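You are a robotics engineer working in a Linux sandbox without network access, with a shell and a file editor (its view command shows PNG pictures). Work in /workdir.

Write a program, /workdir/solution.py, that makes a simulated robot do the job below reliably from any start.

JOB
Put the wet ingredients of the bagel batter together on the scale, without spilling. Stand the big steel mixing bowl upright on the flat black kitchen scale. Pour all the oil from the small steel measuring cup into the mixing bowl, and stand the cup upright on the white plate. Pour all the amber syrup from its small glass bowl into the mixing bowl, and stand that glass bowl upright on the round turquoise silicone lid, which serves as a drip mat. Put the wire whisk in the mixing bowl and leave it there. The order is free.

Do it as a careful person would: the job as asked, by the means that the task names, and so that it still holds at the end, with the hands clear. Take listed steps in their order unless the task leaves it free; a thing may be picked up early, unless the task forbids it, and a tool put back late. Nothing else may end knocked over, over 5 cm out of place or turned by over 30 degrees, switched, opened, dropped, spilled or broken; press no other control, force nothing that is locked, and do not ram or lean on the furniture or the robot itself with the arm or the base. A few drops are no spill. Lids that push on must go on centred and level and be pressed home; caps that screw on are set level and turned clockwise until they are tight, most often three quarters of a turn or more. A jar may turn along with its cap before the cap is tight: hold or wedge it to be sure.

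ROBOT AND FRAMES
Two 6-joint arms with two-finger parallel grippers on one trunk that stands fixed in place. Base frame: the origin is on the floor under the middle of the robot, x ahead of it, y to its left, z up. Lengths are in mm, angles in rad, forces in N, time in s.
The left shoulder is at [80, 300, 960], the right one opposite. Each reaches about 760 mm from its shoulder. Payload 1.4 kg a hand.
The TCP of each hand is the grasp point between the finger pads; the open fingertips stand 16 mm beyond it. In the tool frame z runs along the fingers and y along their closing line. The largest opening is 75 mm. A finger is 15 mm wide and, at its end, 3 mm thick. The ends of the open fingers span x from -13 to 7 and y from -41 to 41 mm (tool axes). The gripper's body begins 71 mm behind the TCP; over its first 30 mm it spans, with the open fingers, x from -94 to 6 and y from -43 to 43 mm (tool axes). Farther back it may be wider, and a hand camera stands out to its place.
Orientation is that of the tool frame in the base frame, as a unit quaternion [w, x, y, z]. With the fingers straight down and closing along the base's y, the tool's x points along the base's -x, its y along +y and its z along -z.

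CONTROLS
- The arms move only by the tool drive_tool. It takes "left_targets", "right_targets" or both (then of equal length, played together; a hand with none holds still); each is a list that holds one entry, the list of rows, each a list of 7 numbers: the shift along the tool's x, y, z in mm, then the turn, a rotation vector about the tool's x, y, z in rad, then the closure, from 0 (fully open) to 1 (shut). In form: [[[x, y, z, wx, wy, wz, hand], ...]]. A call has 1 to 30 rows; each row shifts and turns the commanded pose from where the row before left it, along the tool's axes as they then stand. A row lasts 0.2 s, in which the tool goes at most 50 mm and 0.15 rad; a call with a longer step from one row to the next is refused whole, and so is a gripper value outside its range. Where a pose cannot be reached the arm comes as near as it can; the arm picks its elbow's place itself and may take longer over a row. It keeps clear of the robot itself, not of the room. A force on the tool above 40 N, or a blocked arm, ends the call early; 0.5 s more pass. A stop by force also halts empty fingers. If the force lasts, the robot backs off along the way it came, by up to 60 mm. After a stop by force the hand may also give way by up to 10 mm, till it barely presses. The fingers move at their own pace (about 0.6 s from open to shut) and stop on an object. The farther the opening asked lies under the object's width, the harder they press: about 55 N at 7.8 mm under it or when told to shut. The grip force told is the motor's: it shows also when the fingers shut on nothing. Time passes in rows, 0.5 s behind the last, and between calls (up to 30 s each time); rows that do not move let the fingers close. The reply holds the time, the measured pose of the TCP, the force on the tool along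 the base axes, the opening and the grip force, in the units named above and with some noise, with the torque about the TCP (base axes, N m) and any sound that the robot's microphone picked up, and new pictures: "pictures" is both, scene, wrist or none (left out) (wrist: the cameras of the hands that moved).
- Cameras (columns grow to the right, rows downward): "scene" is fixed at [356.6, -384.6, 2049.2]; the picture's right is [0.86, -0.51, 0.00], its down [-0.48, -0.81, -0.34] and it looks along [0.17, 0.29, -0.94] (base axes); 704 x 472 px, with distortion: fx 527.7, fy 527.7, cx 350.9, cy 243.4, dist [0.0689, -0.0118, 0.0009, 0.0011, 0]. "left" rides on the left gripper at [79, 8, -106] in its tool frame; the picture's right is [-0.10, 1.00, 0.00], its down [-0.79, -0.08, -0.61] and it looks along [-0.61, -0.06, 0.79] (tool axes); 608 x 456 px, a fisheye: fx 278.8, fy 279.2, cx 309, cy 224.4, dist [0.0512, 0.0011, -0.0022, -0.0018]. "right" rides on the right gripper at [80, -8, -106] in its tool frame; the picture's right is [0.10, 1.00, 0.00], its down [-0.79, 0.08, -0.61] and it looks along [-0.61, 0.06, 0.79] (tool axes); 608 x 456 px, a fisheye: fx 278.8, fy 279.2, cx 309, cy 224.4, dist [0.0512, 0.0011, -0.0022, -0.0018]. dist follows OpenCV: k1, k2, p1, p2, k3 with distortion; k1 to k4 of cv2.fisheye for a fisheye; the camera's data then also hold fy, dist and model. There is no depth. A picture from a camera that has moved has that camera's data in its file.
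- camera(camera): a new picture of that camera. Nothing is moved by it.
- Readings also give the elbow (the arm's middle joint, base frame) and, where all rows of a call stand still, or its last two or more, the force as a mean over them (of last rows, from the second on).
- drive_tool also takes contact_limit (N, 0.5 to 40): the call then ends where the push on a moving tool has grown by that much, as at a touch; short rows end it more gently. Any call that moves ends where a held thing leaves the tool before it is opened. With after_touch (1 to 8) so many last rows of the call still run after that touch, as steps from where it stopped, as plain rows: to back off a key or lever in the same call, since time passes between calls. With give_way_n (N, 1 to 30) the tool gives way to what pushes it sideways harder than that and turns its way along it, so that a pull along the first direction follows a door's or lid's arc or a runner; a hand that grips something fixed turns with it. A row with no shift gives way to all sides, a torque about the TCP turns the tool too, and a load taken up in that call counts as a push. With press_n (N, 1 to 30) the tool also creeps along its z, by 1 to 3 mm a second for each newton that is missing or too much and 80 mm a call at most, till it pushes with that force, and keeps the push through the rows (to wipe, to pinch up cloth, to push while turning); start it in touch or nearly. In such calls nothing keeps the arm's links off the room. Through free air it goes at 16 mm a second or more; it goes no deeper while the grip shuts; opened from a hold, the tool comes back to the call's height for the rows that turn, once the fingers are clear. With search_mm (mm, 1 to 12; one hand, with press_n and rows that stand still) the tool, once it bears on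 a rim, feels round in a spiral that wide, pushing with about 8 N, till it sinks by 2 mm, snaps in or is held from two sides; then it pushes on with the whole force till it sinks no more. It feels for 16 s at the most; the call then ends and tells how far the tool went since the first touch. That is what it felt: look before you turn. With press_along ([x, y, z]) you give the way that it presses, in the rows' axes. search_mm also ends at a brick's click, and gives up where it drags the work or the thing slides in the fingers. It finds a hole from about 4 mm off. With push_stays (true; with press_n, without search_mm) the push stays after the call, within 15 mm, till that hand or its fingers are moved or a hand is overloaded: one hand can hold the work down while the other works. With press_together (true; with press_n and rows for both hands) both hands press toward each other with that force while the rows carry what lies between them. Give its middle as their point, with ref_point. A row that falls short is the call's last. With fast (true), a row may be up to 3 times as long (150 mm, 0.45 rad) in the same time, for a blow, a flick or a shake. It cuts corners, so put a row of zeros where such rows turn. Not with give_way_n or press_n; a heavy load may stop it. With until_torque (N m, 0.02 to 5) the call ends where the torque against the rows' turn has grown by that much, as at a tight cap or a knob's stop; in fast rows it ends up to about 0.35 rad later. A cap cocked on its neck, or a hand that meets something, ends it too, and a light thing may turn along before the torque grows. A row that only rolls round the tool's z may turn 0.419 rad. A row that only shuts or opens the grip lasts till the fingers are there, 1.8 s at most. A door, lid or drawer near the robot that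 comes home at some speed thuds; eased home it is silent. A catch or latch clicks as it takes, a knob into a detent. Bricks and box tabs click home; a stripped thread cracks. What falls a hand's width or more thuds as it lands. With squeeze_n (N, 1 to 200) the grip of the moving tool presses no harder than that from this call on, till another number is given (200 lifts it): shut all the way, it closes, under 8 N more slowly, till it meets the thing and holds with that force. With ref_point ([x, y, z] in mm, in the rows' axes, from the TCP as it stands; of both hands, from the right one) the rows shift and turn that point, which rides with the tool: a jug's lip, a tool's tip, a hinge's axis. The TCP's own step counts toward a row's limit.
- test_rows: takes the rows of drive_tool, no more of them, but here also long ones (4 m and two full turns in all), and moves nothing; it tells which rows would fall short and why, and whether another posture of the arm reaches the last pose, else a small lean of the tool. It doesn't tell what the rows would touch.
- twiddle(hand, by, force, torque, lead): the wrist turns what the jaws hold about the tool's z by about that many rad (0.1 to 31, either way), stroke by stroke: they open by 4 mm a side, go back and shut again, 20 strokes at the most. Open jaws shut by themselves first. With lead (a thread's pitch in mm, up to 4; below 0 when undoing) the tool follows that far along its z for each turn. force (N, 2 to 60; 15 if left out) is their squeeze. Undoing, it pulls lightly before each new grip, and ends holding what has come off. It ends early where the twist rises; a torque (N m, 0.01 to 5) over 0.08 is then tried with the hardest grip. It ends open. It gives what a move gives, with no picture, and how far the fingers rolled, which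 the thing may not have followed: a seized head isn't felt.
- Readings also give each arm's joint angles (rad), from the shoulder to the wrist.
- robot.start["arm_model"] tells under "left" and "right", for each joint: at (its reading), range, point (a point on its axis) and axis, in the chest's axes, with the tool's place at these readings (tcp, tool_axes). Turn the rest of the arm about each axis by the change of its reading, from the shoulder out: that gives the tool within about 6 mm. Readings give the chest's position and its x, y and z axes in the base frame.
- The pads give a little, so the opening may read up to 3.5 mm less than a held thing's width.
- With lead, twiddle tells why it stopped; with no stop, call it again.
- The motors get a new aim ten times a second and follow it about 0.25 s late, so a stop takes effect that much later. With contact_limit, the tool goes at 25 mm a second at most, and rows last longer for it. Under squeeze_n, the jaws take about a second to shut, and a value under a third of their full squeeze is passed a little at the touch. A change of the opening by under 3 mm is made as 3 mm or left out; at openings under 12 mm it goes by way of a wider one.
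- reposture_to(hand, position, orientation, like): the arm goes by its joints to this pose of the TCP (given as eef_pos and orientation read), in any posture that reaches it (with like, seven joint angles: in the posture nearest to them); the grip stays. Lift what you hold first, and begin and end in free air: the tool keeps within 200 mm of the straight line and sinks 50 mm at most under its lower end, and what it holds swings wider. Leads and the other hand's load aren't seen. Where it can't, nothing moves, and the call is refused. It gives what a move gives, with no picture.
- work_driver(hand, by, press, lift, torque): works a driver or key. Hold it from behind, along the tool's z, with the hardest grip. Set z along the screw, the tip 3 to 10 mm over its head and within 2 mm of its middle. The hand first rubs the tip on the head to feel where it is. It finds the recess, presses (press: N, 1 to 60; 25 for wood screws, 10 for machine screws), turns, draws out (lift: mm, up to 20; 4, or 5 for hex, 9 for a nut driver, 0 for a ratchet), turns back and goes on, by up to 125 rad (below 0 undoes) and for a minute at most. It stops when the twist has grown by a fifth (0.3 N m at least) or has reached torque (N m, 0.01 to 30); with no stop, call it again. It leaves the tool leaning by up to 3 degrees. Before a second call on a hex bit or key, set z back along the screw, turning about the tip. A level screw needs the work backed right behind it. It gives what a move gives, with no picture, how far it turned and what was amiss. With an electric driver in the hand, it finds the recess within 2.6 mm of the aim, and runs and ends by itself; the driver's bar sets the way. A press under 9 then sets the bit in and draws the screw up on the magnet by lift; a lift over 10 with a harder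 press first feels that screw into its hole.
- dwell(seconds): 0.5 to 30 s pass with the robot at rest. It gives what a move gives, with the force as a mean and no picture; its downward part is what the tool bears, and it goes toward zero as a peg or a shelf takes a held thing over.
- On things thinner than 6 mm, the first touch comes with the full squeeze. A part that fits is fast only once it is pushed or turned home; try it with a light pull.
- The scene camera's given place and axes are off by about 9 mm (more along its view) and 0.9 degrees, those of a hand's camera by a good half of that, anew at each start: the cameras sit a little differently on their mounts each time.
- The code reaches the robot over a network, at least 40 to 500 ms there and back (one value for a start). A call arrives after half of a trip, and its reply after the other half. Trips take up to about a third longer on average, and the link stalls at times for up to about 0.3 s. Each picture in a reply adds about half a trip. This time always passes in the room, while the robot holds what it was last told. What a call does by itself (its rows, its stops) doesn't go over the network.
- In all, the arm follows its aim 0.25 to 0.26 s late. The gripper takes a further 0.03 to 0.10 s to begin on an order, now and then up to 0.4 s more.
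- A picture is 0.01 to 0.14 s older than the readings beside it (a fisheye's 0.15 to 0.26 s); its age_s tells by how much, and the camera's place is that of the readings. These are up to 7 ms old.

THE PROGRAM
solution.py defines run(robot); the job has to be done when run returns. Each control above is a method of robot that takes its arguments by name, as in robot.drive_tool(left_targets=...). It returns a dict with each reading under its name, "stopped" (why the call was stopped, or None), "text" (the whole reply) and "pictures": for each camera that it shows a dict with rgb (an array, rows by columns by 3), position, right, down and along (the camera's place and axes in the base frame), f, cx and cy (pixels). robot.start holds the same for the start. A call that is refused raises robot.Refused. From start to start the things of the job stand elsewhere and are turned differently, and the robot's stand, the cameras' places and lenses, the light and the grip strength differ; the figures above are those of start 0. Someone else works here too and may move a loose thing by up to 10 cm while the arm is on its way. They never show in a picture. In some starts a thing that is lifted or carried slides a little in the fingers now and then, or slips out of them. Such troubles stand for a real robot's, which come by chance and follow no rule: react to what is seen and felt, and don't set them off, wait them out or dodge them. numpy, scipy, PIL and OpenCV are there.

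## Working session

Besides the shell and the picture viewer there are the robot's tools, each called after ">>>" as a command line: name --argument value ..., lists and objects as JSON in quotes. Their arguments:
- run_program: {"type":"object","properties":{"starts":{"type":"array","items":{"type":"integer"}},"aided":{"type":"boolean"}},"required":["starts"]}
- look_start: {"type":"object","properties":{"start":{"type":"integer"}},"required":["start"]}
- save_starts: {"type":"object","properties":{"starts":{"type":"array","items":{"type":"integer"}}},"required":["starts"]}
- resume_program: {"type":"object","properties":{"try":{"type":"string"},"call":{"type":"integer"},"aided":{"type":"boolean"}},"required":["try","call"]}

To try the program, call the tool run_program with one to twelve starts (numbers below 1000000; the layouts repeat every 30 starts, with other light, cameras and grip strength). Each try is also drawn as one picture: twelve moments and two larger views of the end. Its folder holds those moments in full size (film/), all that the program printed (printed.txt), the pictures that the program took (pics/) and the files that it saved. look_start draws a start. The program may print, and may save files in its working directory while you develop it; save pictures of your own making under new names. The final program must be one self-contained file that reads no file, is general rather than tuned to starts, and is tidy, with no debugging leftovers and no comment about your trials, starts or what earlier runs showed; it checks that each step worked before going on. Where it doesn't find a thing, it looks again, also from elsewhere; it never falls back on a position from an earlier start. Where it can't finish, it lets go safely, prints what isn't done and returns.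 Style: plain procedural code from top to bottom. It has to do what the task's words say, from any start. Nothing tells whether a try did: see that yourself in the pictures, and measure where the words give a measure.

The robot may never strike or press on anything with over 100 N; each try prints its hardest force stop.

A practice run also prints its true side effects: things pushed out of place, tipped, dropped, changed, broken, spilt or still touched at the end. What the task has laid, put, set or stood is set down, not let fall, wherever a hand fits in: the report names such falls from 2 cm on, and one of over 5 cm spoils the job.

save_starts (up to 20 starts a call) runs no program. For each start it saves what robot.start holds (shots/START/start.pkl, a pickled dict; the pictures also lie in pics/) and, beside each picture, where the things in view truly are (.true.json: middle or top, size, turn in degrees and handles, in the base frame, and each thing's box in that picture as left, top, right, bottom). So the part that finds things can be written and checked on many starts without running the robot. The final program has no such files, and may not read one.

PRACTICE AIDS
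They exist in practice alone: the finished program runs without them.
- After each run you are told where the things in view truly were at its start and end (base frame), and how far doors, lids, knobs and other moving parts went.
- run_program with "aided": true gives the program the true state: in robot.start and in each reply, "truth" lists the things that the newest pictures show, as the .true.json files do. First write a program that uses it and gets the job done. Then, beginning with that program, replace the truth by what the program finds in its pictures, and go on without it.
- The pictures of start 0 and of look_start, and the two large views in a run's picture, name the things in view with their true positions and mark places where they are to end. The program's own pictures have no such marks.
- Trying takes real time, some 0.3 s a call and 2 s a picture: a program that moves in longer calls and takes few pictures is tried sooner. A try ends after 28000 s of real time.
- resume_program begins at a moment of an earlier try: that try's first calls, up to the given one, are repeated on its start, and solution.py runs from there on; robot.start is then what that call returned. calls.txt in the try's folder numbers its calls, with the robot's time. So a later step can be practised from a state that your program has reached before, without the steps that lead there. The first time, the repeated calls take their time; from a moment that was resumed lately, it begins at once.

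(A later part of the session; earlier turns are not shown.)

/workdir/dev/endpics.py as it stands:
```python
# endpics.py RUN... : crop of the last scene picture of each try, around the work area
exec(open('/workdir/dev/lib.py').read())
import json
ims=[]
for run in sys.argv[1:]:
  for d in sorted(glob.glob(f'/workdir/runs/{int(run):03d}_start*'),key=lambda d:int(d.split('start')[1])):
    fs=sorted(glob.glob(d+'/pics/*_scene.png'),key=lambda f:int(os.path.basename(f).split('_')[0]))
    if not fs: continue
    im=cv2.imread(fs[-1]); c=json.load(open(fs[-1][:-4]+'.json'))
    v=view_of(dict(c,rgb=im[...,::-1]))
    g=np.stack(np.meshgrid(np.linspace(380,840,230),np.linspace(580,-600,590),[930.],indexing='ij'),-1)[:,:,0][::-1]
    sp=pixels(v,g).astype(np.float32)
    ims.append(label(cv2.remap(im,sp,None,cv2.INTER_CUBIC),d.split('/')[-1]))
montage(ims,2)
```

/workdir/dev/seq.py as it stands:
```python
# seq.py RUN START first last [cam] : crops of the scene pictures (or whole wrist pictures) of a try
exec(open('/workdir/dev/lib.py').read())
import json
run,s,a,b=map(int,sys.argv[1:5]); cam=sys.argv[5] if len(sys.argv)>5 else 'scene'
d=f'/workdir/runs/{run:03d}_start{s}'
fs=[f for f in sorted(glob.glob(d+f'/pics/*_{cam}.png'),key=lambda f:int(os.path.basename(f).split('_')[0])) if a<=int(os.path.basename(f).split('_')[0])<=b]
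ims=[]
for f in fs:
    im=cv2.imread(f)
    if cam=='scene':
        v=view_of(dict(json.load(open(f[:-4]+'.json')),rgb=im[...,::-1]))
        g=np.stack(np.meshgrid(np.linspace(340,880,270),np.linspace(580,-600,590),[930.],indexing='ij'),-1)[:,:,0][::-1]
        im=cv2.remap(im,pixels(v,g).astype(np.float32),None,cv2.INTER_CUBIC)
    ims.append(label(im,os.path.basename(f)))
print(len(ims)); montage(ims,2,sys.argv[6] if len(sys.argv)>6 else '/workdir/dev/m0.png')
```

>>> run_program --starts '[5015,7106,9117,12328,15239,20430,31411,42722,53794,64805,77716,88837]'

```text
start 5015: the program ran to its end; ended at 601 s after 188 calls; force stops 0; side effects: none; picture: runs/050_start5015/film.png
truly, at the start (base frame, mm): steel mixing bowl middle [486.0, -289.0, 972.0], turned 10.0 degrees; kitchen scale pan top [628.0, 40.0, 928.0], turned -90.0 degrees; measuring cup middle [732.0, 260.0, 936.0], turned 0.0 degrees; side plate middle [485.0, 362.0, 920.0], turned 150.0 degrees; glass syrup bowl middle [802.0, -104.0, 935.0], turned -173.0 degrees; silicone cup lid middle [722.0, -278.0, 920.0], turned 98.0 degrees; whisk middle [425.0, 27.0, 937.0], turned -79.0 degrees; kitchen scale tare button middle [524.0, -15.0, 929.0], slid to -0.0 (shut 0.0, open 2.0); kitchen scale middle [610.0, 40.0, 919.0], turned -90.0 degrees; baking unit top drawer middle [609.0, 350.0, 723.0], slid to 0.0 (shut 0.0, open 380.0)
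truly, at the end (base frame, mm): steel mixing bowl middle [630.0, 40.0, 990.0], turned 13.0 degrees; kitchen scale pan top [628.0, 40.0, 928.0], turned -90.0 degrees; measuring cup middle [523.0, 354.0, 942.0], turned -12.0 degrees; side plate middle [485.0, 362.0, 920.0], turned 150.0 degrees; glass syrup bowl middle [723.0, -282.0, 955.0], turned -177.0 degrees; silicone cup lid middle [722.0, -278.0, 920.0], turned 98.0 degrees; whisk middle [595.0, -4.0, 1024.0], turned 44.0 degrees
truly, parts that move: kitchen scale tare button slides from 0 (shut) to 2 (open) mm: -0 at the start, -0 to -0 on the way, -0 at the end; baking unit top drawer slides from 0 (shut) to 380 (open) mm: 0 at the start, 0 to 0 on the way, 0 at the end; bowl cupboard drawer slides from 0 (shut) to 380 (open) mm: 0 at the start, 0 to 0 on the way, 0 at the end
All four steps are done.

start 7106: the program ran to its end; ended at 587 s after 233 calls; force stops 0; side effects: none; picture: runs/050_start7106/film.png
truly, at the start (base frame, mm): steel mixing bowl middle [492.0, -509.0, 972.0], turned -174.0 degrees; kitchen scale pan top [628.0, -160.0, 928.0], turned -90.0 degrees; measuring cup middle [732.0, 60.0, 936.0], turned 0.0 degrees; side plate middle [504.0, 192.0, 920.0], turned -166.0 degrees; glass syrup bowl middle [786.0, -263.0, 935.0], turned 16.0 degrees; silicone cup lid middle [719.0, -502.0, 920.0], turned -96.0 degrees; whisk middle [440.0, -150.0, 937.0], turned 90.0 degrees; baking unit top drawer middle [609.0, 150.0, 723.0], slid to 0.0 (shut 0.0, open 380.0); bowl cupboard drawer middle [609.0, -475.0, 734.0], slid to 0.0 (shut 0.0, open 380.0)
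truly, at the end (base frame, mm): steel mixing bowl middle [660.0, -165.0, 990.0], turned -121.0 degrees; kitchen scale pan top [628.0, -160.0, 928.0], turned -90.0 degrees; measuring cup middle [547.0, 207.0, 942.0], turned 14.0 degrees; side plate middle [504.0, 192.0, 920.0], turned -166.0 degrees; glass syrup bowl middle [715.0, -503.0, 955.0], turned -11.0 degrees; silicone cup lid middle [719.0, -502.0, 920.0], turned -96.0 degrees; whisk middle [629.0, -120.0, 1025.0], turned -59.0 degrees
truly, parts that move: baking unit top drawer slides from 0 (shut) to 380 (open) mm: 0 at the start, 0 to 0 on the way, 0 at the end; bowl cupboard drawer slides from 0 (shut) to 380 (open) mm: 0 at the start, 0 to 0 on the way, 0 at the end; kitchen scale tare button slides from 0 (shut) to 2 (open) mm: -0 at the start, -0 to -0 on the way, -0 at the end
Setback: the cup hangs by its very edge
All four steps are done.

start 9117: the program ran to its end; ended at 708 s after 255 calls; force stops 0; side effects: none; picture: runs/050_start9117/film.png
truly, at the start (base frame, mm): steel mixing bowl middle [510.0, -320.0, 972.0], turned -90.0 degrees; kitchen scale pan top [628.0, -60.0, 928.0], turned -90.0 degrees; measuring cup middle [732.0, 160.0, 936.0], turned 0.0 degrees; side plate middle [488.0, 249.0, 920.0], turned 62.0 degrees; glass syrup bowl middle [714.0, -223.0, 935.0], turned 128.0 degrees; silicone cup lid middle [728.0, -414.0, 920.0], turned -80.0 degrees; whisk middle [440.0, -50.0, 937.0], turned 90.0 degrees; baking unit top drawer middle [609.0, 250.0, 723.0], slid to 0.0 (shut 0.0, open 380.0)
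truly, at the end (base frame, mm): steel mixing bowl middle [632.0, -56.0, 990.0], turned -64.0 degrees; measuring cup middle [507.0, 204.0, 942.0], turned -73.0 degrees; side plate middle [488.0, 249.0, 920.0], turned 62.0 degrees; glass syrup bowl middle [720.0, -409.0, 955.0], turned 115.0 degrees; silicone cup lid middle [728.0, -414.0, 920.0], turned -80.0 degrees; whisk middle [620.0, -112.0, 1024.0], turned 89.0 degrees
truly, parts that move: baking unit top drawer slides from 0 (shut) to 380 (open) mm: 0 at the start, 0 to 0 on the way, 0 at the end; kitchen scale tare button slides from 0 (shut) to 2 (open) mm: -0 at the start, -0 to -0 on the way, -0 at the end; bowl cupboard drawer slides from 0 (shut) to 380 (open) mm: 0 at the start, 0 to 0 on the way, 0 at the end
Setback: the right arm: stopped in row 5 (right hand): the held thing left the tool; the commanded pose is now the measured one
All four steps are done.

start 12328: the program ran to its end; ended at 562 s after 224 calls; force stops 0; side effects: none; picture: runs/050_start12328/film.png
truly, at the start (base frame, mm): steel mixing bowl middle [481.0, -266.0, 972.0], turned -180.0 degrees; kitchen scale pan top [628.0, 40.0, 928.0], turned -90.0 degrees; measuring cup middle [732.0, 260.0, 936.0], turned 0.0 degrees; side plate middle [505.0, 434.0, 920.0], turned -97.0 degrees; glass syrup bowl middle [743.0, -111.0, 935.0], turned 6.0 degrees; silicone cup lid middle [696.0, -383.0, 920.0], turned -176.0 degrees; whisk middle [440.0, 50.0, 937.0], turned 90.0 degrees; kitchen scale tare button middle [524.0, -15.0, 929.0], slid to -0.0 (shut 0.0, open 2.0); kitchen scale middle [610.0, 40.0, 919.0], turned -90.0 degrees; baking unit top drawer middle [609.0, 350.0, 723.0], slid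 to 0.0 (shut 0.0, open 380.0)
truly, at the end (base frame, mm): steel mixing bowl middle [637.0, 30.0, 990.0], turned 178.0 degrees; kitchen scale pan top [628.0, 40.0, 928.0], turned -90.0 degrees; measuring cup middle [546.0, 426.0, 942.0], turned -10.0 degrees; side plate middle [505.0, 434.0, 920.0], turned -97.0 degrees; glass syrup bowl middle [692.0, -387.0, 955.0], turned 11.0 degrees; silicone cup lid middle [697.0, -383.0, 920.0], turned -176.0 degrees; whisk middle [624.0, -24.0, 1023.0], turned 80.0 degrees
truly, parts that move: kitchen scale tare button slides from 0 (shut) to 2 (open) mm: -0 at the start, -0 to -0 on the way, -0 at the end; baking unit top drawer slides from 0 (shut) to 380 (open) mm: 0 at the start, 0 to 0 on the way, 0 at the end; bowl cupboard drawer slides from 0 (shut) to 380 (open) mm: 0 at the start, 0 to 0 on the way, 0 at the end
All four steps are done.

start 15239: the program ran to its end; ended at 547 s after 191 calls; force stops 0; side effects: none; picture: runs/050_start15239/film.png
truly, at the start (base frame, mm): steel mixing bowl middle [511.0, -347.0, 972.0], turned 86.0 degrees; kitchen scale pan top [628.0, 40.0, 928.0], turned -90.0 degrees; measuring cup middle [732.0, 260.0, 936.0], turned 0.0 degrees; side plate middle [485.0, 348.0, 920.0], turned 135.0 degrees; glass syrup bowl middle [763.0, -106.0, 935.0], turned 173.0 degrees; silicone cup lid middle [719.0, -278.0, 920.0], turned 92.0 degrees; whisk middle [440.0, 50.0, 937.0], turned 90.0 degrees; kitchen scale tare button middle [524.0, -15.0, 929.0], slid to -0.0 (shut 0.0, open 2.0); kitchen scale middle [610.0, 40.0, 919.0], turned -90.0 degrees; baking unit top drawer middle [609.0, 350.0, 723.0], slid to 0.0 (shut 0.0, open 380.0)
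truly, at the end (base frame, mm): steel mixing bowl middle [635.0, 61.0, 990.0], turned 116.0 degrees; kitchen scale pan top [628.0, 40.0, 928.0], turned -90.0 degrees; measuring cup middle [506.0, 317.0, 942.0], turned -64.0 degrees; side plate middle [485.0, 348.0, 920.0], turned 135.0 degrees; glass syrup bowl middle [707.0, -284.0, 955.0], turned -179.0 degrees; silicone cup lid middle [719.0, -278.0, 920.0], turned 92.0 degrees; whisk middle [611.0, 19.0, 1028.0], turned 59.0 degrees
truly, parts that move: kitchen scale tare button slides from 0 (shut) to 2 (open) mm: -0 at the start, -0 to -0 on the way, -0 at the end; baking unit top drawer slides from 0 (shut) to 380 (open) mm: 0 at the start, 0 to 0 on the way, 0 at the end; bowl cupboard drawer slides from 0 (shut) to 380 (open) mm: 0 at the start, 0 to 0 on the way, 0 at the end
All four steps are done.

start 20430: the program ran to its end; ended at 530 s after 195 calls; force stops 0; side effects: none; picture: runs/050_start20430/film.png
truly, at the start (base frame, mm): steel mixing bowl middle [493.0, -361.0, 972.0], turned -171.0 degrees; kitchen scale pan top [628.0, -60.0, 928.0], turned -90.0 degrees; measuring cup middle [732.0, 160.0, 936.0], turned 0.0 degrees; side plate middle [476.0, 341.0, 920.0], turned 171.0 degrees; glass syrup bowl middle [777.0, -215.0, 935.0], turned 97.0 degrees; silicone cup lid middle [720.0, -350.0, 920.0], turned -90.0 degrees; whisk middle [420.0, 20.0, 937.0], turned -95.0 degrees; baking unit top drawer middle [609.0, 250.0, 723.0], slid to 0.0 (shut 0.0, open 380.0)
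truly, at the end (base frame, mm): steel mixing bowl middle [650.0, -51.0, 990.0], turned -170.0 degrees; kitchen scale pan top [628.0, -60.0, 928.0], turned -90.0 degrees; measuring cup middle [520.0, 337.0, 942.0], turned -7.0 degrees; side plate middle [476.0, 341.0, 920.0], turned 171.0 degrees; glass syrup bowl middle [718.0, -358.0, 955.0], turned 99.0 degrees; silicone cup lid middle [720.0, -350.0, 920.0], turned -90.0 degrees; whisk middle [602.0, -76.0, 1024.0], turned 29.0 degrees
truly, parts that move: baking unit top drawer slides from 0 (shut) to 380 (open) mm: 0 at the start, 0 to 0 on the way, 0 at the end; kitchen scale tare button slides from 0 (shut) to 2 (open) mm: -0 at the start, -0 to -0 on the way, -0 at the end; bowl cupboard drawer slides from 0 (shut) to 380 (open) mm: 0 at the start, 0 to 0 on the way, 0 at the end
All four steps are done.

start 31411: the program ran to its end; ended at 591 s after 226 calls; force stops 0; side effects: none; picture: runs/050_start31411/film.png
truly, at the start (base frame, mm): steel mixing bowl middle [485.0, -458.0, 972.0], turned -5.0 degrees; kitchen scale pan top [628.0, -160.0, 928.0], turned -90.0 degrees; measuring cup middle [732.0, 60.0, 936.0], turned 0.0 degrees; side plate middle [506.0, 142.0, 920.0], turned -172.0 degrees; glass syrup bowl middle [796.0, -257.0, 935.0], turned -153.0 degrees; silicone cup lid middle [734.0, -445.0, 920.0], turned -4.0 degrees; whisk middle [440.0, -150.0, 937.0], turned 90.0 degrees; baking unit top drawer middle [609.0, 150.0, 723.0], slid to 0.0 (shut 0.0, open 380.0); bowl cupboard drawer middle [609.0, -475.0, 734.0], slid to 0.0 (shut 0.0, open 380.0)
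truly, at the end (base frame, mm): steel mixing bowl middle [640.0, -148.0, 990.0], turned 34.0 degrees; kitchen scale pan top [628.0, -160.0, 928.0], turned -90.0 degrees; measuring cup middle [539.0, 158.0, 942.0], turned 21.0 degrees; side plate middle [506.0, 142.0, 920.0], turned -172.0 degrees; glass syrup bowl middle [729.0, -448.0, 955.0], turned 167.0 degrees; silicone cup lid middle [736.0, -445.0, 920.0], turned -4.0 degrees; whisk middle [647.0, -204.0, 1024.0], turned 84.0 degrees
truly, parts that move: baking unit top drawer slides from 0 (shut) to 380 (open) mm: 0 at the start, 0 to 0 on the way, 0 at the end; bowl cupboard drawer slides from 0 (shut) to 380 (open) mm: 0 at the start, 0 to 0 on the way, 0 at the end; kitchen scale tare button slides from 0 (shut) to 2 (open) mm: -0 at the start, -0 to -0 on the way, -0 at the end
All four steps are done.

start 42722: the program ran to its end; ended at 547 s after 190 calls; force stops 0; side effects: none; picture: runs/050_start42722/film.png
truly, at the start (base frame, mm): steel mixing bowl middle [510.0, -420.0, 972.0], turned -90.0 degrees; kitchen scale pan top [628.0, -160.0, 928.0], turned -90.0 degrees; measuring cup middle [732.0, 60.0, 936.0], turned 0.0 degrees; side plate middle [485.0, 237.0, 920.0], turned 40.0 degrees; glass syrup bowl middle [775.0, -283.0, 935.0], turned -1.0 degrees; silicone cup lid middle [720.0, -468.0, 920.0], turned -180.0 degrees; whisk middle [440.0, -150.0, 937.0], turned 90.0 degrees; baking unit top drawer middle [609.0, 150.0, 723.0], slid to 0.0 (shut 0.0, open 380.0); bowl cupboard drawer middle [609.0, -475.0, 734.0], slid to 0.0 (shut 0.0, open 380.0)
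truly, at the end (base frame, mm): steel mixing bowl middle [631.0, -157.0, 990.0], turned -59.0 degrees; kitchen scale pan top [628.0, -160.0, 928.0], turned -90.0 degrees; measuring cup middle [528.0, 230.0, 942.0], turned -8.0 degrees; side plate middle [485.0, 237.0, 920.0], turned 40.0 degrees; glass syrup bowl middle [713.0, -467.0, 955.0], turned -21.0 degrees; silicone cup lid middle [721.0, -468.0, 920.0], turned -180.0 degrees; whisk middle [634.0, -212.0, 1024.0], turned 85.0 degrees
truly, parts that move: baking unit top drawer slides from 0 (shut) to 380 (open) mm: 0 at the start, 0 to 0 on the way, 0 at the end; bowl cupboard drawer slides from 0 (shut) to 380 (open) mm: 0 at the start, 0 to 0 on the way, 0 at the end; kitchen scale tare button slides from 0 (shut) to 2 (open) mm: -0 at the start, -0 to -0 on the way, -0 at the end
All four steps are done.

start 53794: the program ran to its end; ended at 643 s after 232 calls; force stops 0; side effects: none; picture: runs/050_start53794/film.png
truly, at the start (base frame, mm): steel mixing bowl middle [510.0, -220.0, 972.0], turned -90.0 degrees; kitchen scale pan top [628.0, 40.0, 928.0], turned -90.0 degrees; measuring cup middle [732.0, 260.0, 936.0], turned 0.0 degrees; side plate middle [480.0, 415.0, 920.0], turned -82.0 degrees; glass syrup bowl middle [788.0, -106.0, 935.0], turned 5.0 degrees; silicone cup lid middle [715.0, -274.0, 920.0], turned -8.0 degrees; whisk middle [440.0, 50.0, 937.0], turned 90.0 degrees; baking unit top drawer middle [609.0, 350.0, 723.0], slid to 0.0 (shut 0.0, open 380.0); bowl cupboard drawer middle [609.0, -275.0, 734.0], slid to 0.0 (shut 0.0, open 380.0); kitchen scale tare button middle [524.0, -15.0, 929.0], slid to -0.0 (shut 0.0, open 2.0); kitchen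 scale middle [610.0, 40.0, 919.0], turned -90.0 degrees
truly, at the end (base frame, mm): steel mixing bowl middle [633.0, 41.0, 990.0], turned -3.0 degrees; kitchen scale pan top [628.0, 40.0, 928.0], turned -90.0 degrees; measuring cup middle [525.0, 437.0, 942.0], turned 30.0 degrees; side plate middle [480.0, 415.0, 920.0], turned -82.0 degrees; glass syrup bowl middle [705.0, -278.0, 955.0], turned 18.0 degrees; silicone cup lid middle [716.0, -274.0, 920.0], turned -8.0 degrees; whisk middle [632.0, -14.0, 1024.0], turned 82.0 degrees
truly, parts that move: baking unit top drawer slides from 0 (shut) to 380 (open) mm: 0 at the start, 0 to 0 on the way, 0 at the end; bowl cupboard drawer slides from 0 (shut) to 380 (open) mm: 0 at the start, 0 to 0 on the way, 0 at the end; kitchen scale tare button slides from 0 (shut) to 2 (open) mm: -0 at the start, -0 to -0 on the way, -0 at the end
All four steps are done.

start 64805: the program ran to its end; ended at 712 s after 245 calls; force stops 0; side effects: none; picture: runs/050_start64805/film.png
truly, at the start (base frame, mm): steel mixing bowl middle [486.0, -289.0, 972.0], turned 10.0 degrees; kitchen scale pan top [628.0, 40.0, 928.0], turned -90.0 degrees; measuring cup middle [732.0, 260.0, 936.0], turned 0.0 degrees; side plate middle [485.0, 362.0, 920.0], turned 150.0 degrees; glass syrup bowl middle [802.0, -104.0, 935.0], turned -173.0 degrees; silicone cup lid middle [722.0, -278.0, 920.0], turned 98.0 degrees; whisk middle [425.0, 27.0, 937.0], turned -79.0 degrees; kitchen scale tare button middle [524.0, -15.0, 929.0], slid to -0.0 (shut 0.0, open 2.0); kitchen scale middle [610.0, 40.0, 919.0], turned -90.0 degrees; baking unit top drawer middle [609.0, 350.0, 723.0], slid to 0.0 (shut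 0.0, open 380.0)
truly, at the end (base frame, mm): steel mixing bowl middle [636.0, 42.0, 990.0], turned 37.0 degrees; measuring cup middle [516.0, 396.0, 942.0], turned 46.0 degrees; side plate middle [485.0, 362.0, 920.0], turned 150.0 degrees; glass syrup bowl middle [717.0, -280.0, 955.0], turned -175.0 degrees; silicone cup lid middle [722.0, -278.0, 920.0], turned 98.0 degrees; whisk middle [610.0, 87.0, 1026.0], turned -52.0 degrees
truly, parts that move: kitchen scale tare button slides from 0 (shut) to 2 (open) mm: -0 at the start, -0 to -0 on the way, -0 at the end; baking unit top drawer slides from 0 (shut) to 380 (open) mm: 0 at the start, 0 to 0 on the way, 0 at the end; bowl cupboard drawer slides from 0 (shut) to 380 (open) mm: 0 at the start, 0 to 0 on the way, 0 at the end
Setback: the bowl hangs by its very edge
Setback: the right arm: it did not get through
Setback: the left arm: stopped in row 5 (left hand): the held thing left the tool; the commanded pose is now the measured one
Setback: the left arm: stopped in row 10 (left hand): the held thing left the tool; the commanded pose is now the measured one
All four steps are done.

start 77716: the program ran to its end; ended at 497 s after 181 calls; force stops 0; side effects: none; picture: runs/050_start77716/film.png
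truly, at the start (base frame, mm): steel mixing bowl middle [510.0, -170.0, 972.0], turned -90.0 degrees; kitchen scale pan top [628.0, 90.0, 928.0], turned -90.0 degrees; measuring cup middle [732.0, 310.0, 936.0], turned 0.0 degrees; side plate middle [492.0, 416.0, 920.0], turned 59.0 degrees; glass syrup bowl middle [700.0, -90.0, 935.0], turned -90.0 degrees; silicone cup lid middle [725.0, -270.0, 920.0], turned -179.0 degrees; whisk middle [440.0, 100.0, 937.0], turned 90.0 degrees; kitchen scale tare button middle [524.0, 35.0, 929.0], slid to -0.0 (shut 0.0, open 2.0); baking unit top drawer middle [609.0, 400.0, 723.0], slid to 0.0 (shut 0.0, open 380.0); kitchen scale middle [610.0, 90.0, 919.0], turned -90.0 degrees; bowl cupboard drawer middle [609.0, -225.0, 734.0], slid to 0.0 (shut 0.0, open 380.0)
truly, at the end (base frame, mm): steel mixing bowl middle [630.0, 89.0, 990.0], turned -28.0 degrees; kitchen scale pan top [628.0, 90.0, 928.0], turned -90.0 degrees; measuring cup middle [530.0, 412.0, 942.0], turned -7.0 degrees; side plate middle [492.0, 416.0, 920.0], turned 59.0 degrees; glass syrup bowl middle [709.0, -274.0, 955.0], turned -103.0 degrees; silicone cup lid middle [726.0, -270.0, 920.0], turned -179.0 degrees; whisk middle [603.0, 40.0, 1023.0], turned 54.0 degrees
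truly, parts that move: kitchen scale tare button slides from 0 (shut) to 2 (open) mm: -0 at the start, -0 to -0 on the way, -0 at the end; baking unit top drawer slides from 0 (shut) to 380 (open) mm: 0 at the start, 0 to 0 on the way, 0 at the end; bowl cupboard drawer slides from 0 (shut) to 380 (open) mm: 0 at the start, 0 to 0 on the way, 0 at the end
All four steps are done.

start 88837: the program ran to its end; ended at 679 s after 229 calls; force stops 0; side effects: none; picture: runs/050_start88837/film.png
truly, at the start (base frame, mm): steel mixing bowl middle [510.0, -320.0, 972.0], turned -90.0 degrees; kitchen scale pan top [628.0, -60.0, 928.0], turned -90.0 degrees; measuring cup middle [732.0, 160.0, 936.0], turned 0.0 degrees; side plate middle [491.0, 325.0, 920.0], turned -32.0 degrees; glass syrup bowl middle [801.0, -219.0, 935.0], turned -14.0 degrees; silicone cup lid middle [720.0, -350.0, 920.0], turned -90.0 degrees; whisk middle [412.0, -18.0, 937.0], turned 93.0 degrees; baking unit top drawer middle [609.0, 250.0, 723.0], slid to 0.0 (shut 0.0, open 380.0)
truly, at the end (base frame, mm): steel mixing bowl middle [637.0, -63.0, 990.0], turned 166.0 degrees; kitchen scale pan top [628.0, -60.0, 928.0], turned -90.0 degrees; measuring cup middle [531.0, 325.0, 942.0], turned -4.0 degrees; side plate middle [491.0, 325.0, 920.0], turned -32.0 degrees; glass syrup bowl middle [720.0, -353.0, 955.0], turned 1.0 degrees; silicone cup lid middle [721.0, -350.0, 920.0], turned -90.0 degrees; whisk middle [599.0, -25.0, 1025.0], turned -41.0 degrees
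truly, parts that move: baking unit top drawer slides from 0 (shut) to 380 (open) mm: 0 at the start, 0 to 0 on the way, 0 at the end; kitchen scale tare button slides from 0 (shut) to 2 (open) mm: -0 at the start, -0 to -0 on the way, -0 at the end; bowl cupboard drawer slides from 0 (shut) to 380 (open) mm: 0 at the start, 0 to 0 on the way, 0 at the end
All four steps are done.
```

```bash
cd /workdir; python3 dev/endpics.py 50; cp dev/m0.png dev/m3.png; for d in 050_start7106 050_start64805 050_start9117; do echo $d; ls runs/$d/pics | grep png | sed 's/.png//' | tr '\n' ' '; echo; grep -n reposture runs/$d/calls.txt | cut -d: -f2 | tr '\n' ';'; echo; done
```

```text
050_start7106
000_left 000_right 000_scene 004_left 010_right 013_scene 014_scene 019_scene 020_right 024_scene 034_right 035_scene 036_scene 041_right 042_scene 061_scene 062_scene 067_scene 068_right 072_scene 073_right 092_right 093_scene 097_scene 106_scene 108_scene 109_right 110_right 113_scene 114_right 115_right 134_scene 139_scene 140_right 143_scene 144_right 157_right 172_scene 176_scene 177_right 180_scene 181_right 192_right 194_scene 196_scene 204_scene 206_scene 207_right 208_right 211_scene 212_right 213_right 224_scene 227_right 230_right 236_right 242_scene 243_right 249_scene 263_scene 
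5 8.9 s reposture_to;10 17.4 s reposture_to;48 102.9 s reposture_to;110 267.9 s reposture_to;145 358.1 s reposture_to;194 495.6 s reposture_to;232 587.0 s reposture_to;
050_start64805
000_left 000_right 000_scene 004_left 010_right 013_scene 014_scene 019_scene 020_right 024_scene 034_right 035_scene 046_scene 047_scene 051_scene 052_right 055_scene 066_right 067_scene 068_scene 071_right 072_scene 084_scene 085_scene 089_scene 090_right 095_scene 096_right 106_right 107_scene 110_scene 118_scene 120_scene 121_right 122_right 125_scene 126_right 127_right 138_scene 142_scene 143_left 146_scene 147_left 158_left 159_scene 162_scene 170_scene 172_scene 173_left 174_left 177_scene 178_left 179_left 190_scene 193_left 196_left 203_left 212_scene 215_left 218_left 226_left 234_scene 237_right 240_right 248_right 252_scene 253_right 256_scene 267_scene 
5 9.2 s reposture_to;10 17.4 s reposture_to;32 103.0 s reposture_to;36 112.2 s reposture_to;70 218.7 s reposture_to;120 390.7 s reposture_to;170 523.7 s reposture_to;187 567.5 s reposture_to;191 577.9 s reposture_to;208 619.3 s reposture_to;212 629.8 s reposture_to;244 711.6 s reposture_to;
050_start9117
000_left 000_right 000_scene 004_left 010_right 013_scene 016_right 021_right 027_left 031_scene 036_scene 037_right 041_scene 052_right 053_scene 054_scene 060_right 061_scene 077_scene 078_scene 082_scene 083_right 086_scene 087_right 096_right 097_scene 105_scene 106_scene 110_scene 111_right 115_scene 126_right 127_scene 131_right 132_scene 147_scene 148_scene 152_scene 153_right 155_scene 156_right 166_right 167_scene 170_scene 178_scene 180_scene 181_right 182_right 187_scene 188_right 189_right 201_scene 204_scene 205_left 208_scene 209_left 218_left 219_scene 221_scene 229_scene 231_scene 232_left 233_left 236_scene 237_left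 238_left 249_scene 252_right 255_right 260_right 265_scene 266_right 269_scene 280_scene 
5 9.0 s reposture_to;10 17.1 s reposture_to;15 37.9 s reposture_to;19 47.4 s reposture_to;23 63.1 s reposture_to;61 166.2 s reposture_to;82 237.2 s reposture_to;86 246.6 s reposture_to;125 346.2 s reposture_to;177 501.8 s reposture_to;224 635.4 s reposture_to;254 707.9 s reposture_to;
```

View /workdir/dev/m3.png

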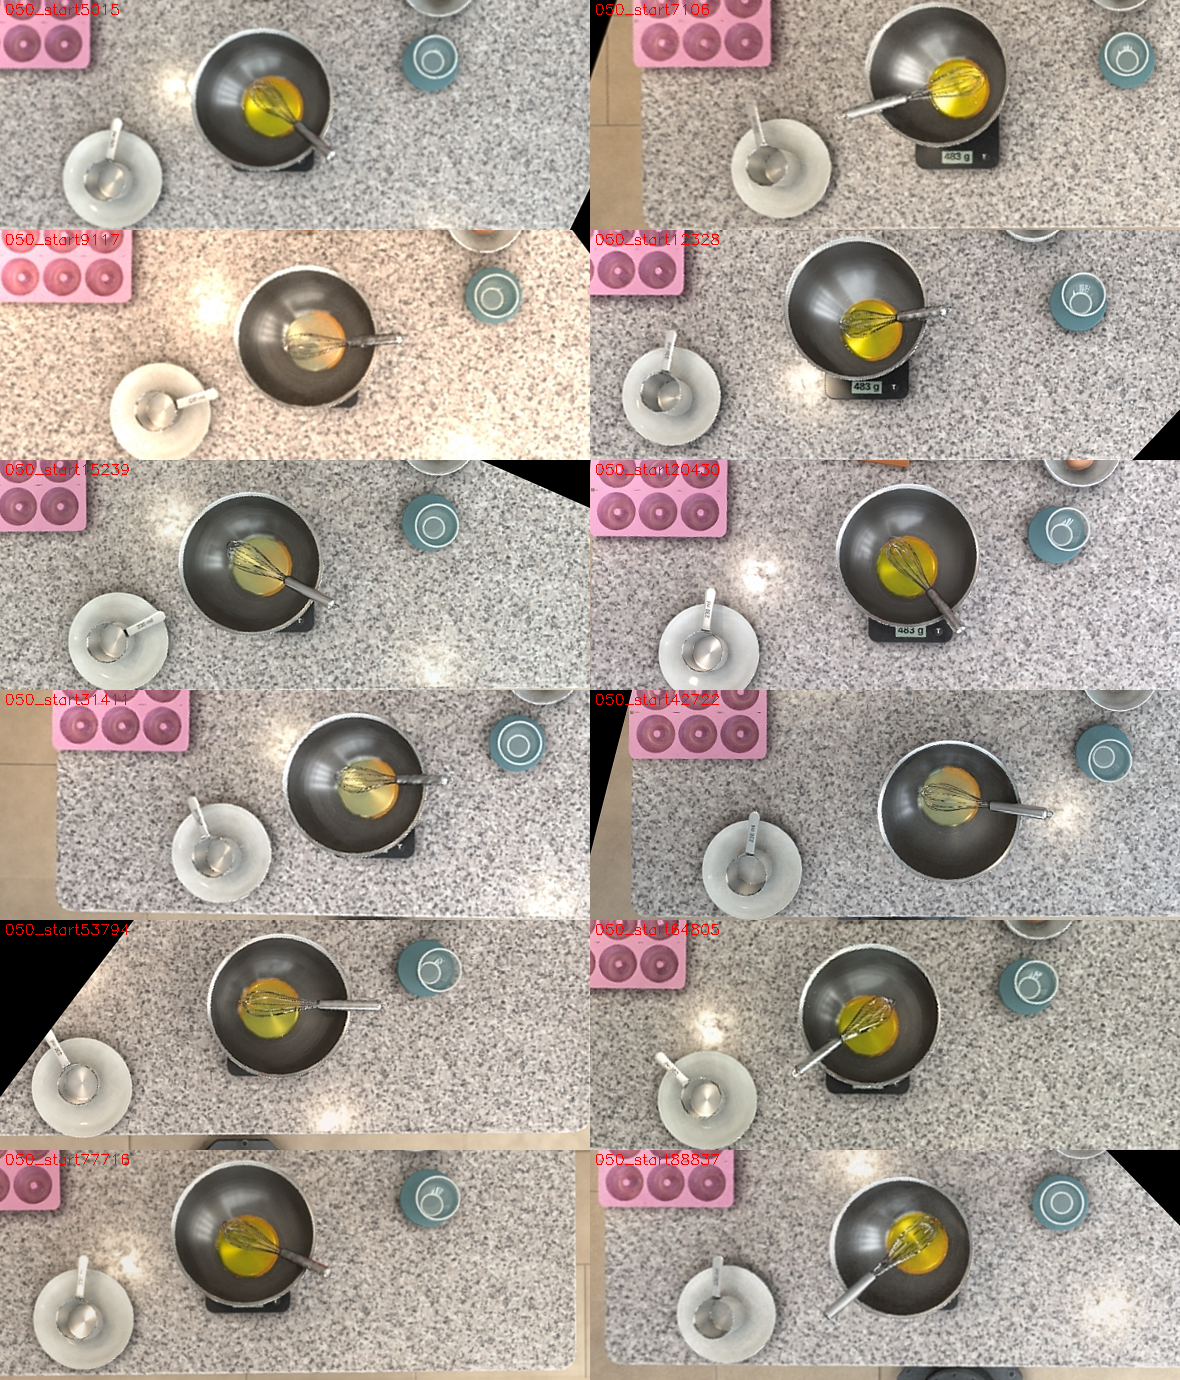

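```bash
cd /workdir; python3 dev/seq.py 50 7106 134 263 scene /workdir/dev/m0.png; python3 dev/seq.py 50 64805 13 84 scene /workdir/dev/m1.png; python3 dev/seq.py 50 64805 190 267 scene /workdir/dev/m2.png
```

```text
15
13
6
```

View /workdir/dev/m0.png

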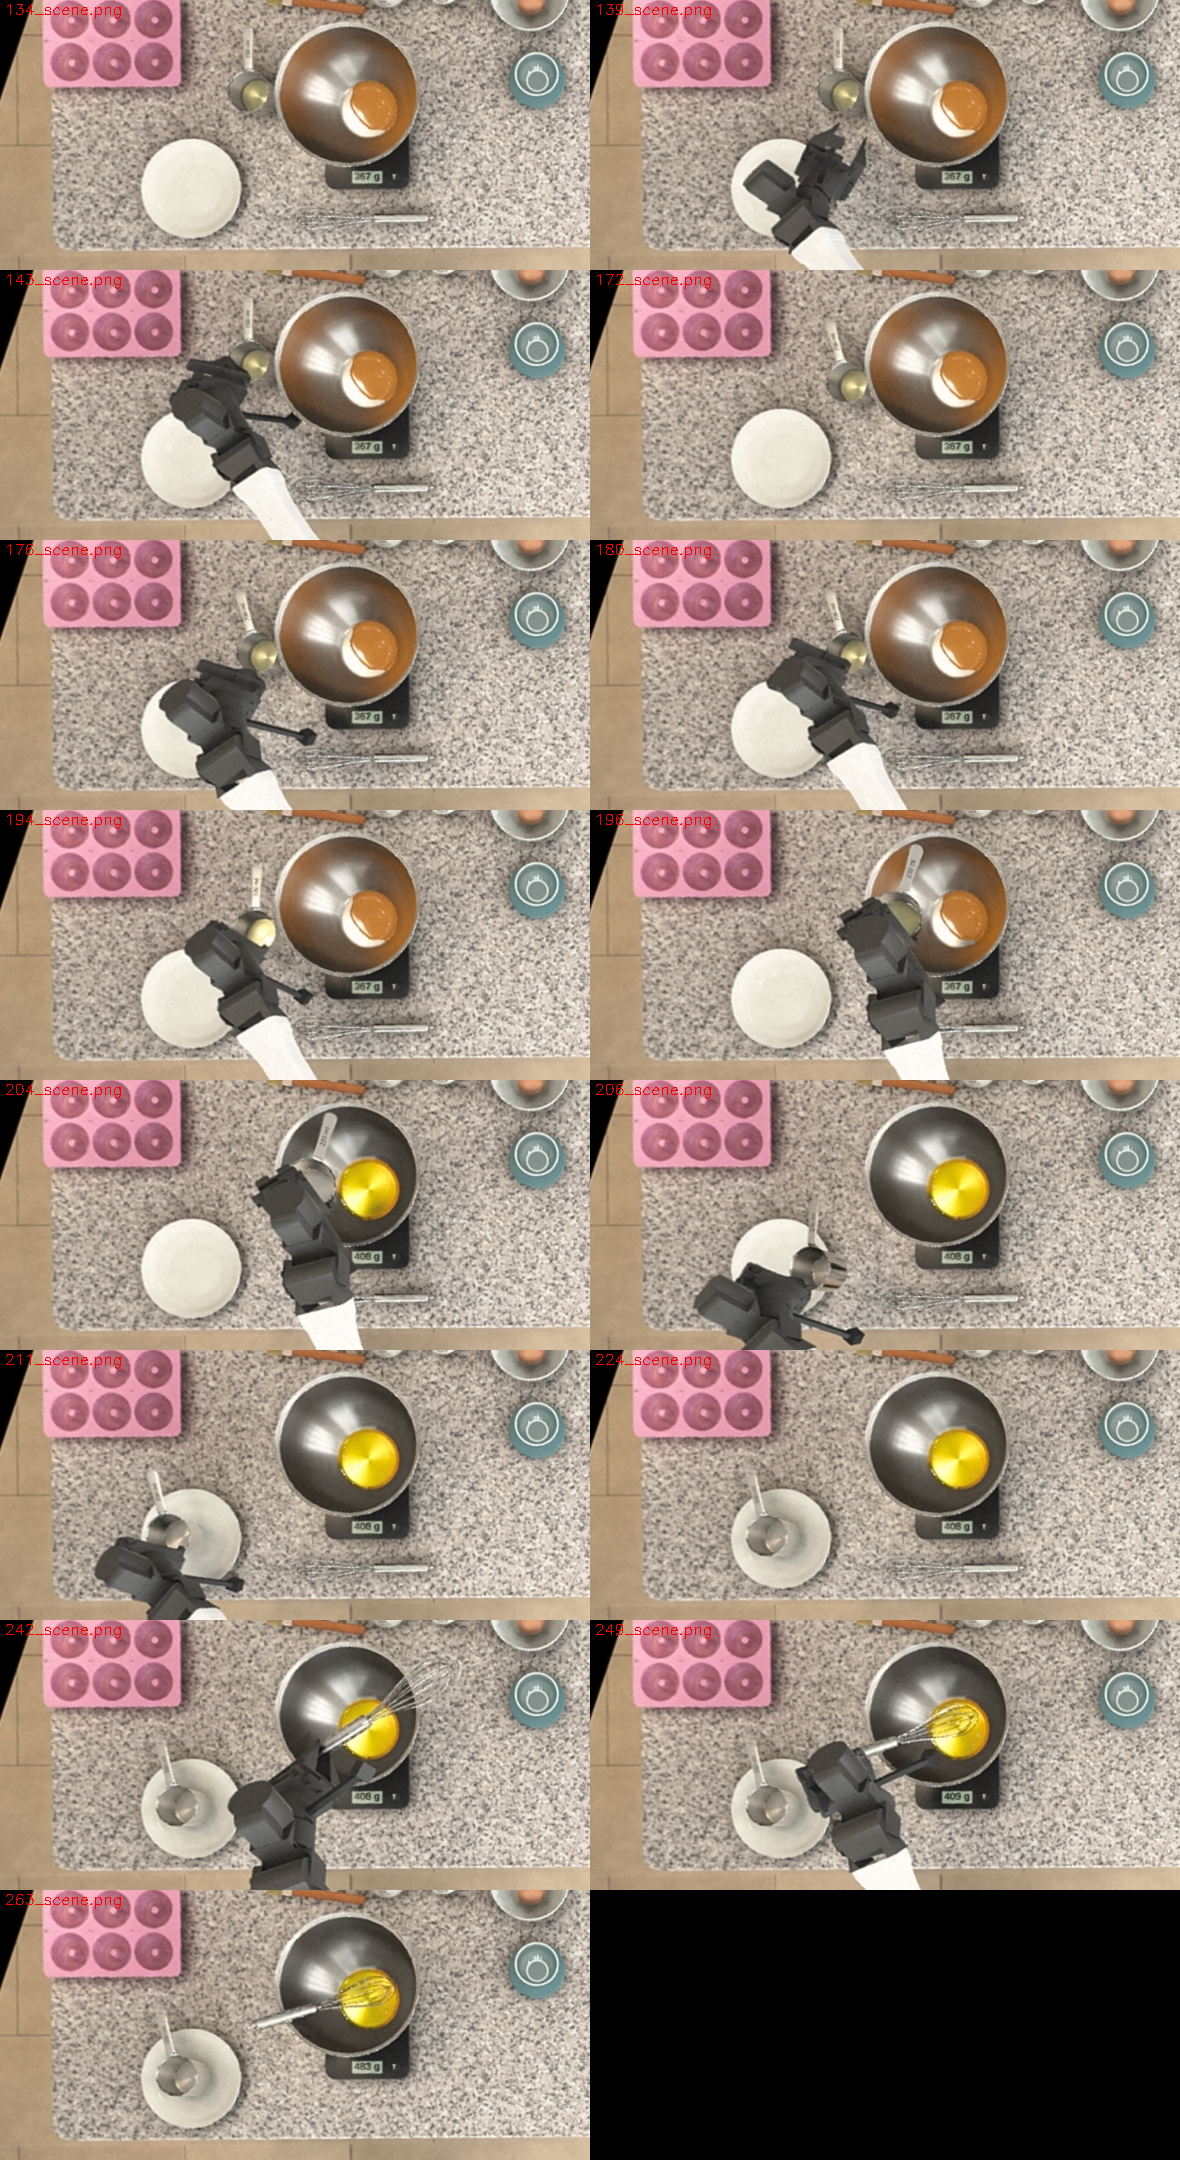

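View /workdir/dev/m1.png

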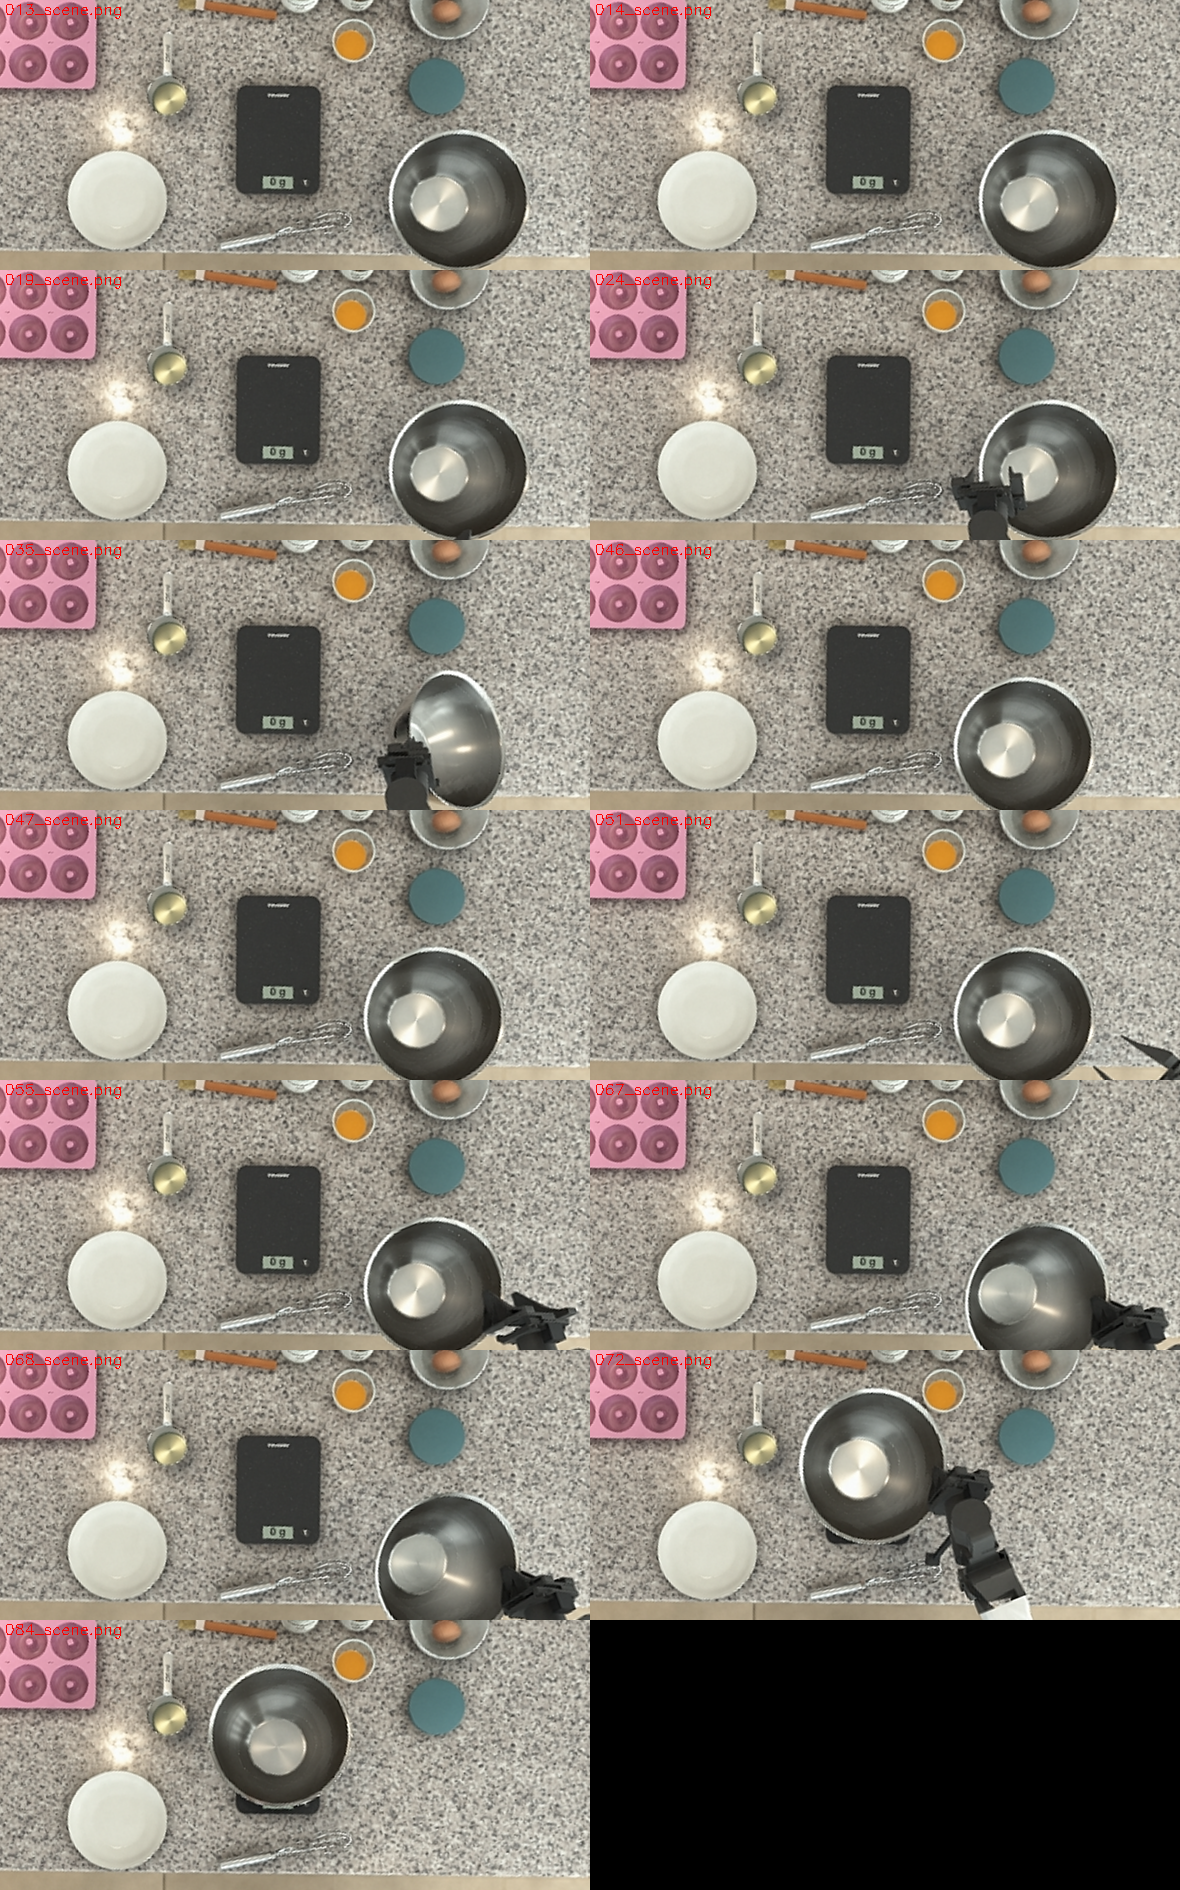

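View /workdir/dev/m2.png

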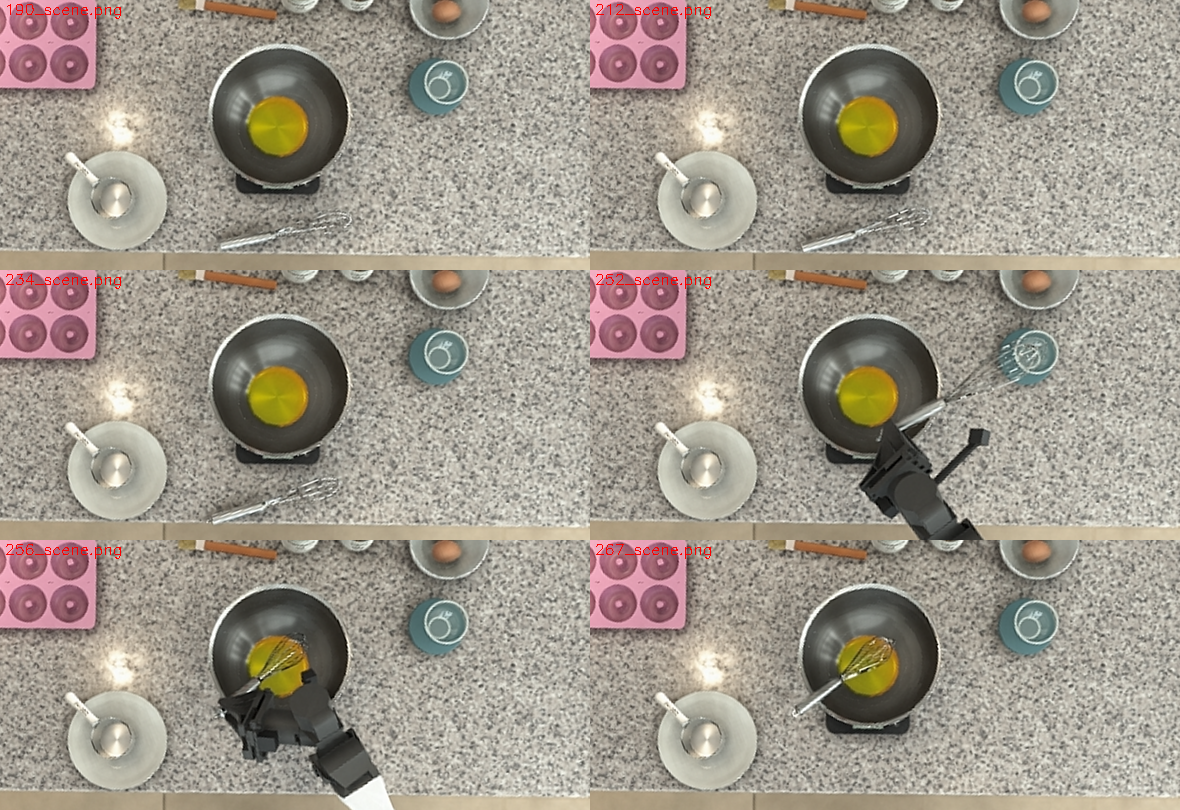

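```bash
cd /workdir; python3 dev/seq.py 50 64805 193 226 left /workdir/dev/m0.png; sed -n 170,213p runs/050_start64805/calls.txt | tr '\n' ';'; cat dev/e10.py
```

```text
6
170 523.7 s reposture_to;171 523.9 s camera;172 534.8 s drive_tool;173 541.5 s drive_tool;174 542.4 s drive_tool;175 546.8 s drive_tool;176 548.0 s drive_tool;177 548.9 s drive_tool;178 550.8 s drive_tool;179 552.7 s drive_tool;180 554.5 s drive_tool;181 555.8 s drive_tool;182 557.1 s drive_tool;183 558.0 s drive_tool;184 560.3 s drive_tool;185 563.4 s drive_tool;186 566.6 s drive_tool;187 567.5 s reposture_to;188 569.5 s drive_tool;189 572.0 s drive_tool;190 577.1 s drive_tool;191 577.9 s reposture_to;192 578.1 s camera;193 589.3 s drive_tool;194 595.8 s drive_tool;195 596.7 s drive_tool;196 601.4 s drive_tool;197 602.7 s drive_tool;198 603.6 s drive_tool;199 605.6 s drive_tool;200 606.6 s drive_tool;201 608.5 s drive_tool;202 610.4 s drive_tool;203 611.7 s drive_tool;204 613.0 s drive_tool;205 613.9 s drive_tool;206 616.0 s drive_tool;207 618.5 s drive_tool;208 619.3 s reposture_to;209 621.4 s drive_tool;210 623.9 s drive_tool;211 629.0 s drive_tool;212 629.8 s reposture_to;213 630.0 s camera;
def run(robot):
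    robot=_Robot(robot); bot=new_bot(robot)
    for arm in bot['arms']: anchor(bot,arm,PARKED)
    bot['things']={'bowl':(np.array([634.,117,928]),np.eye(3)),'scale':(np.array([598.,106,910]),np.eye(3)),'glass':(np.array([700.,-52,910]),np.eye(3))}
    survey(bot)
    _print(look_from_hands(bot,'glass'))
    for name in ('cup','glass','whisk'):
        bot['things'].pop(name)
        _print(name,look_from_hands(bot,name))
    _print(open('dbg.txt').read())
    pickle.dump(LOG,open('log.pkl','wb'))
```

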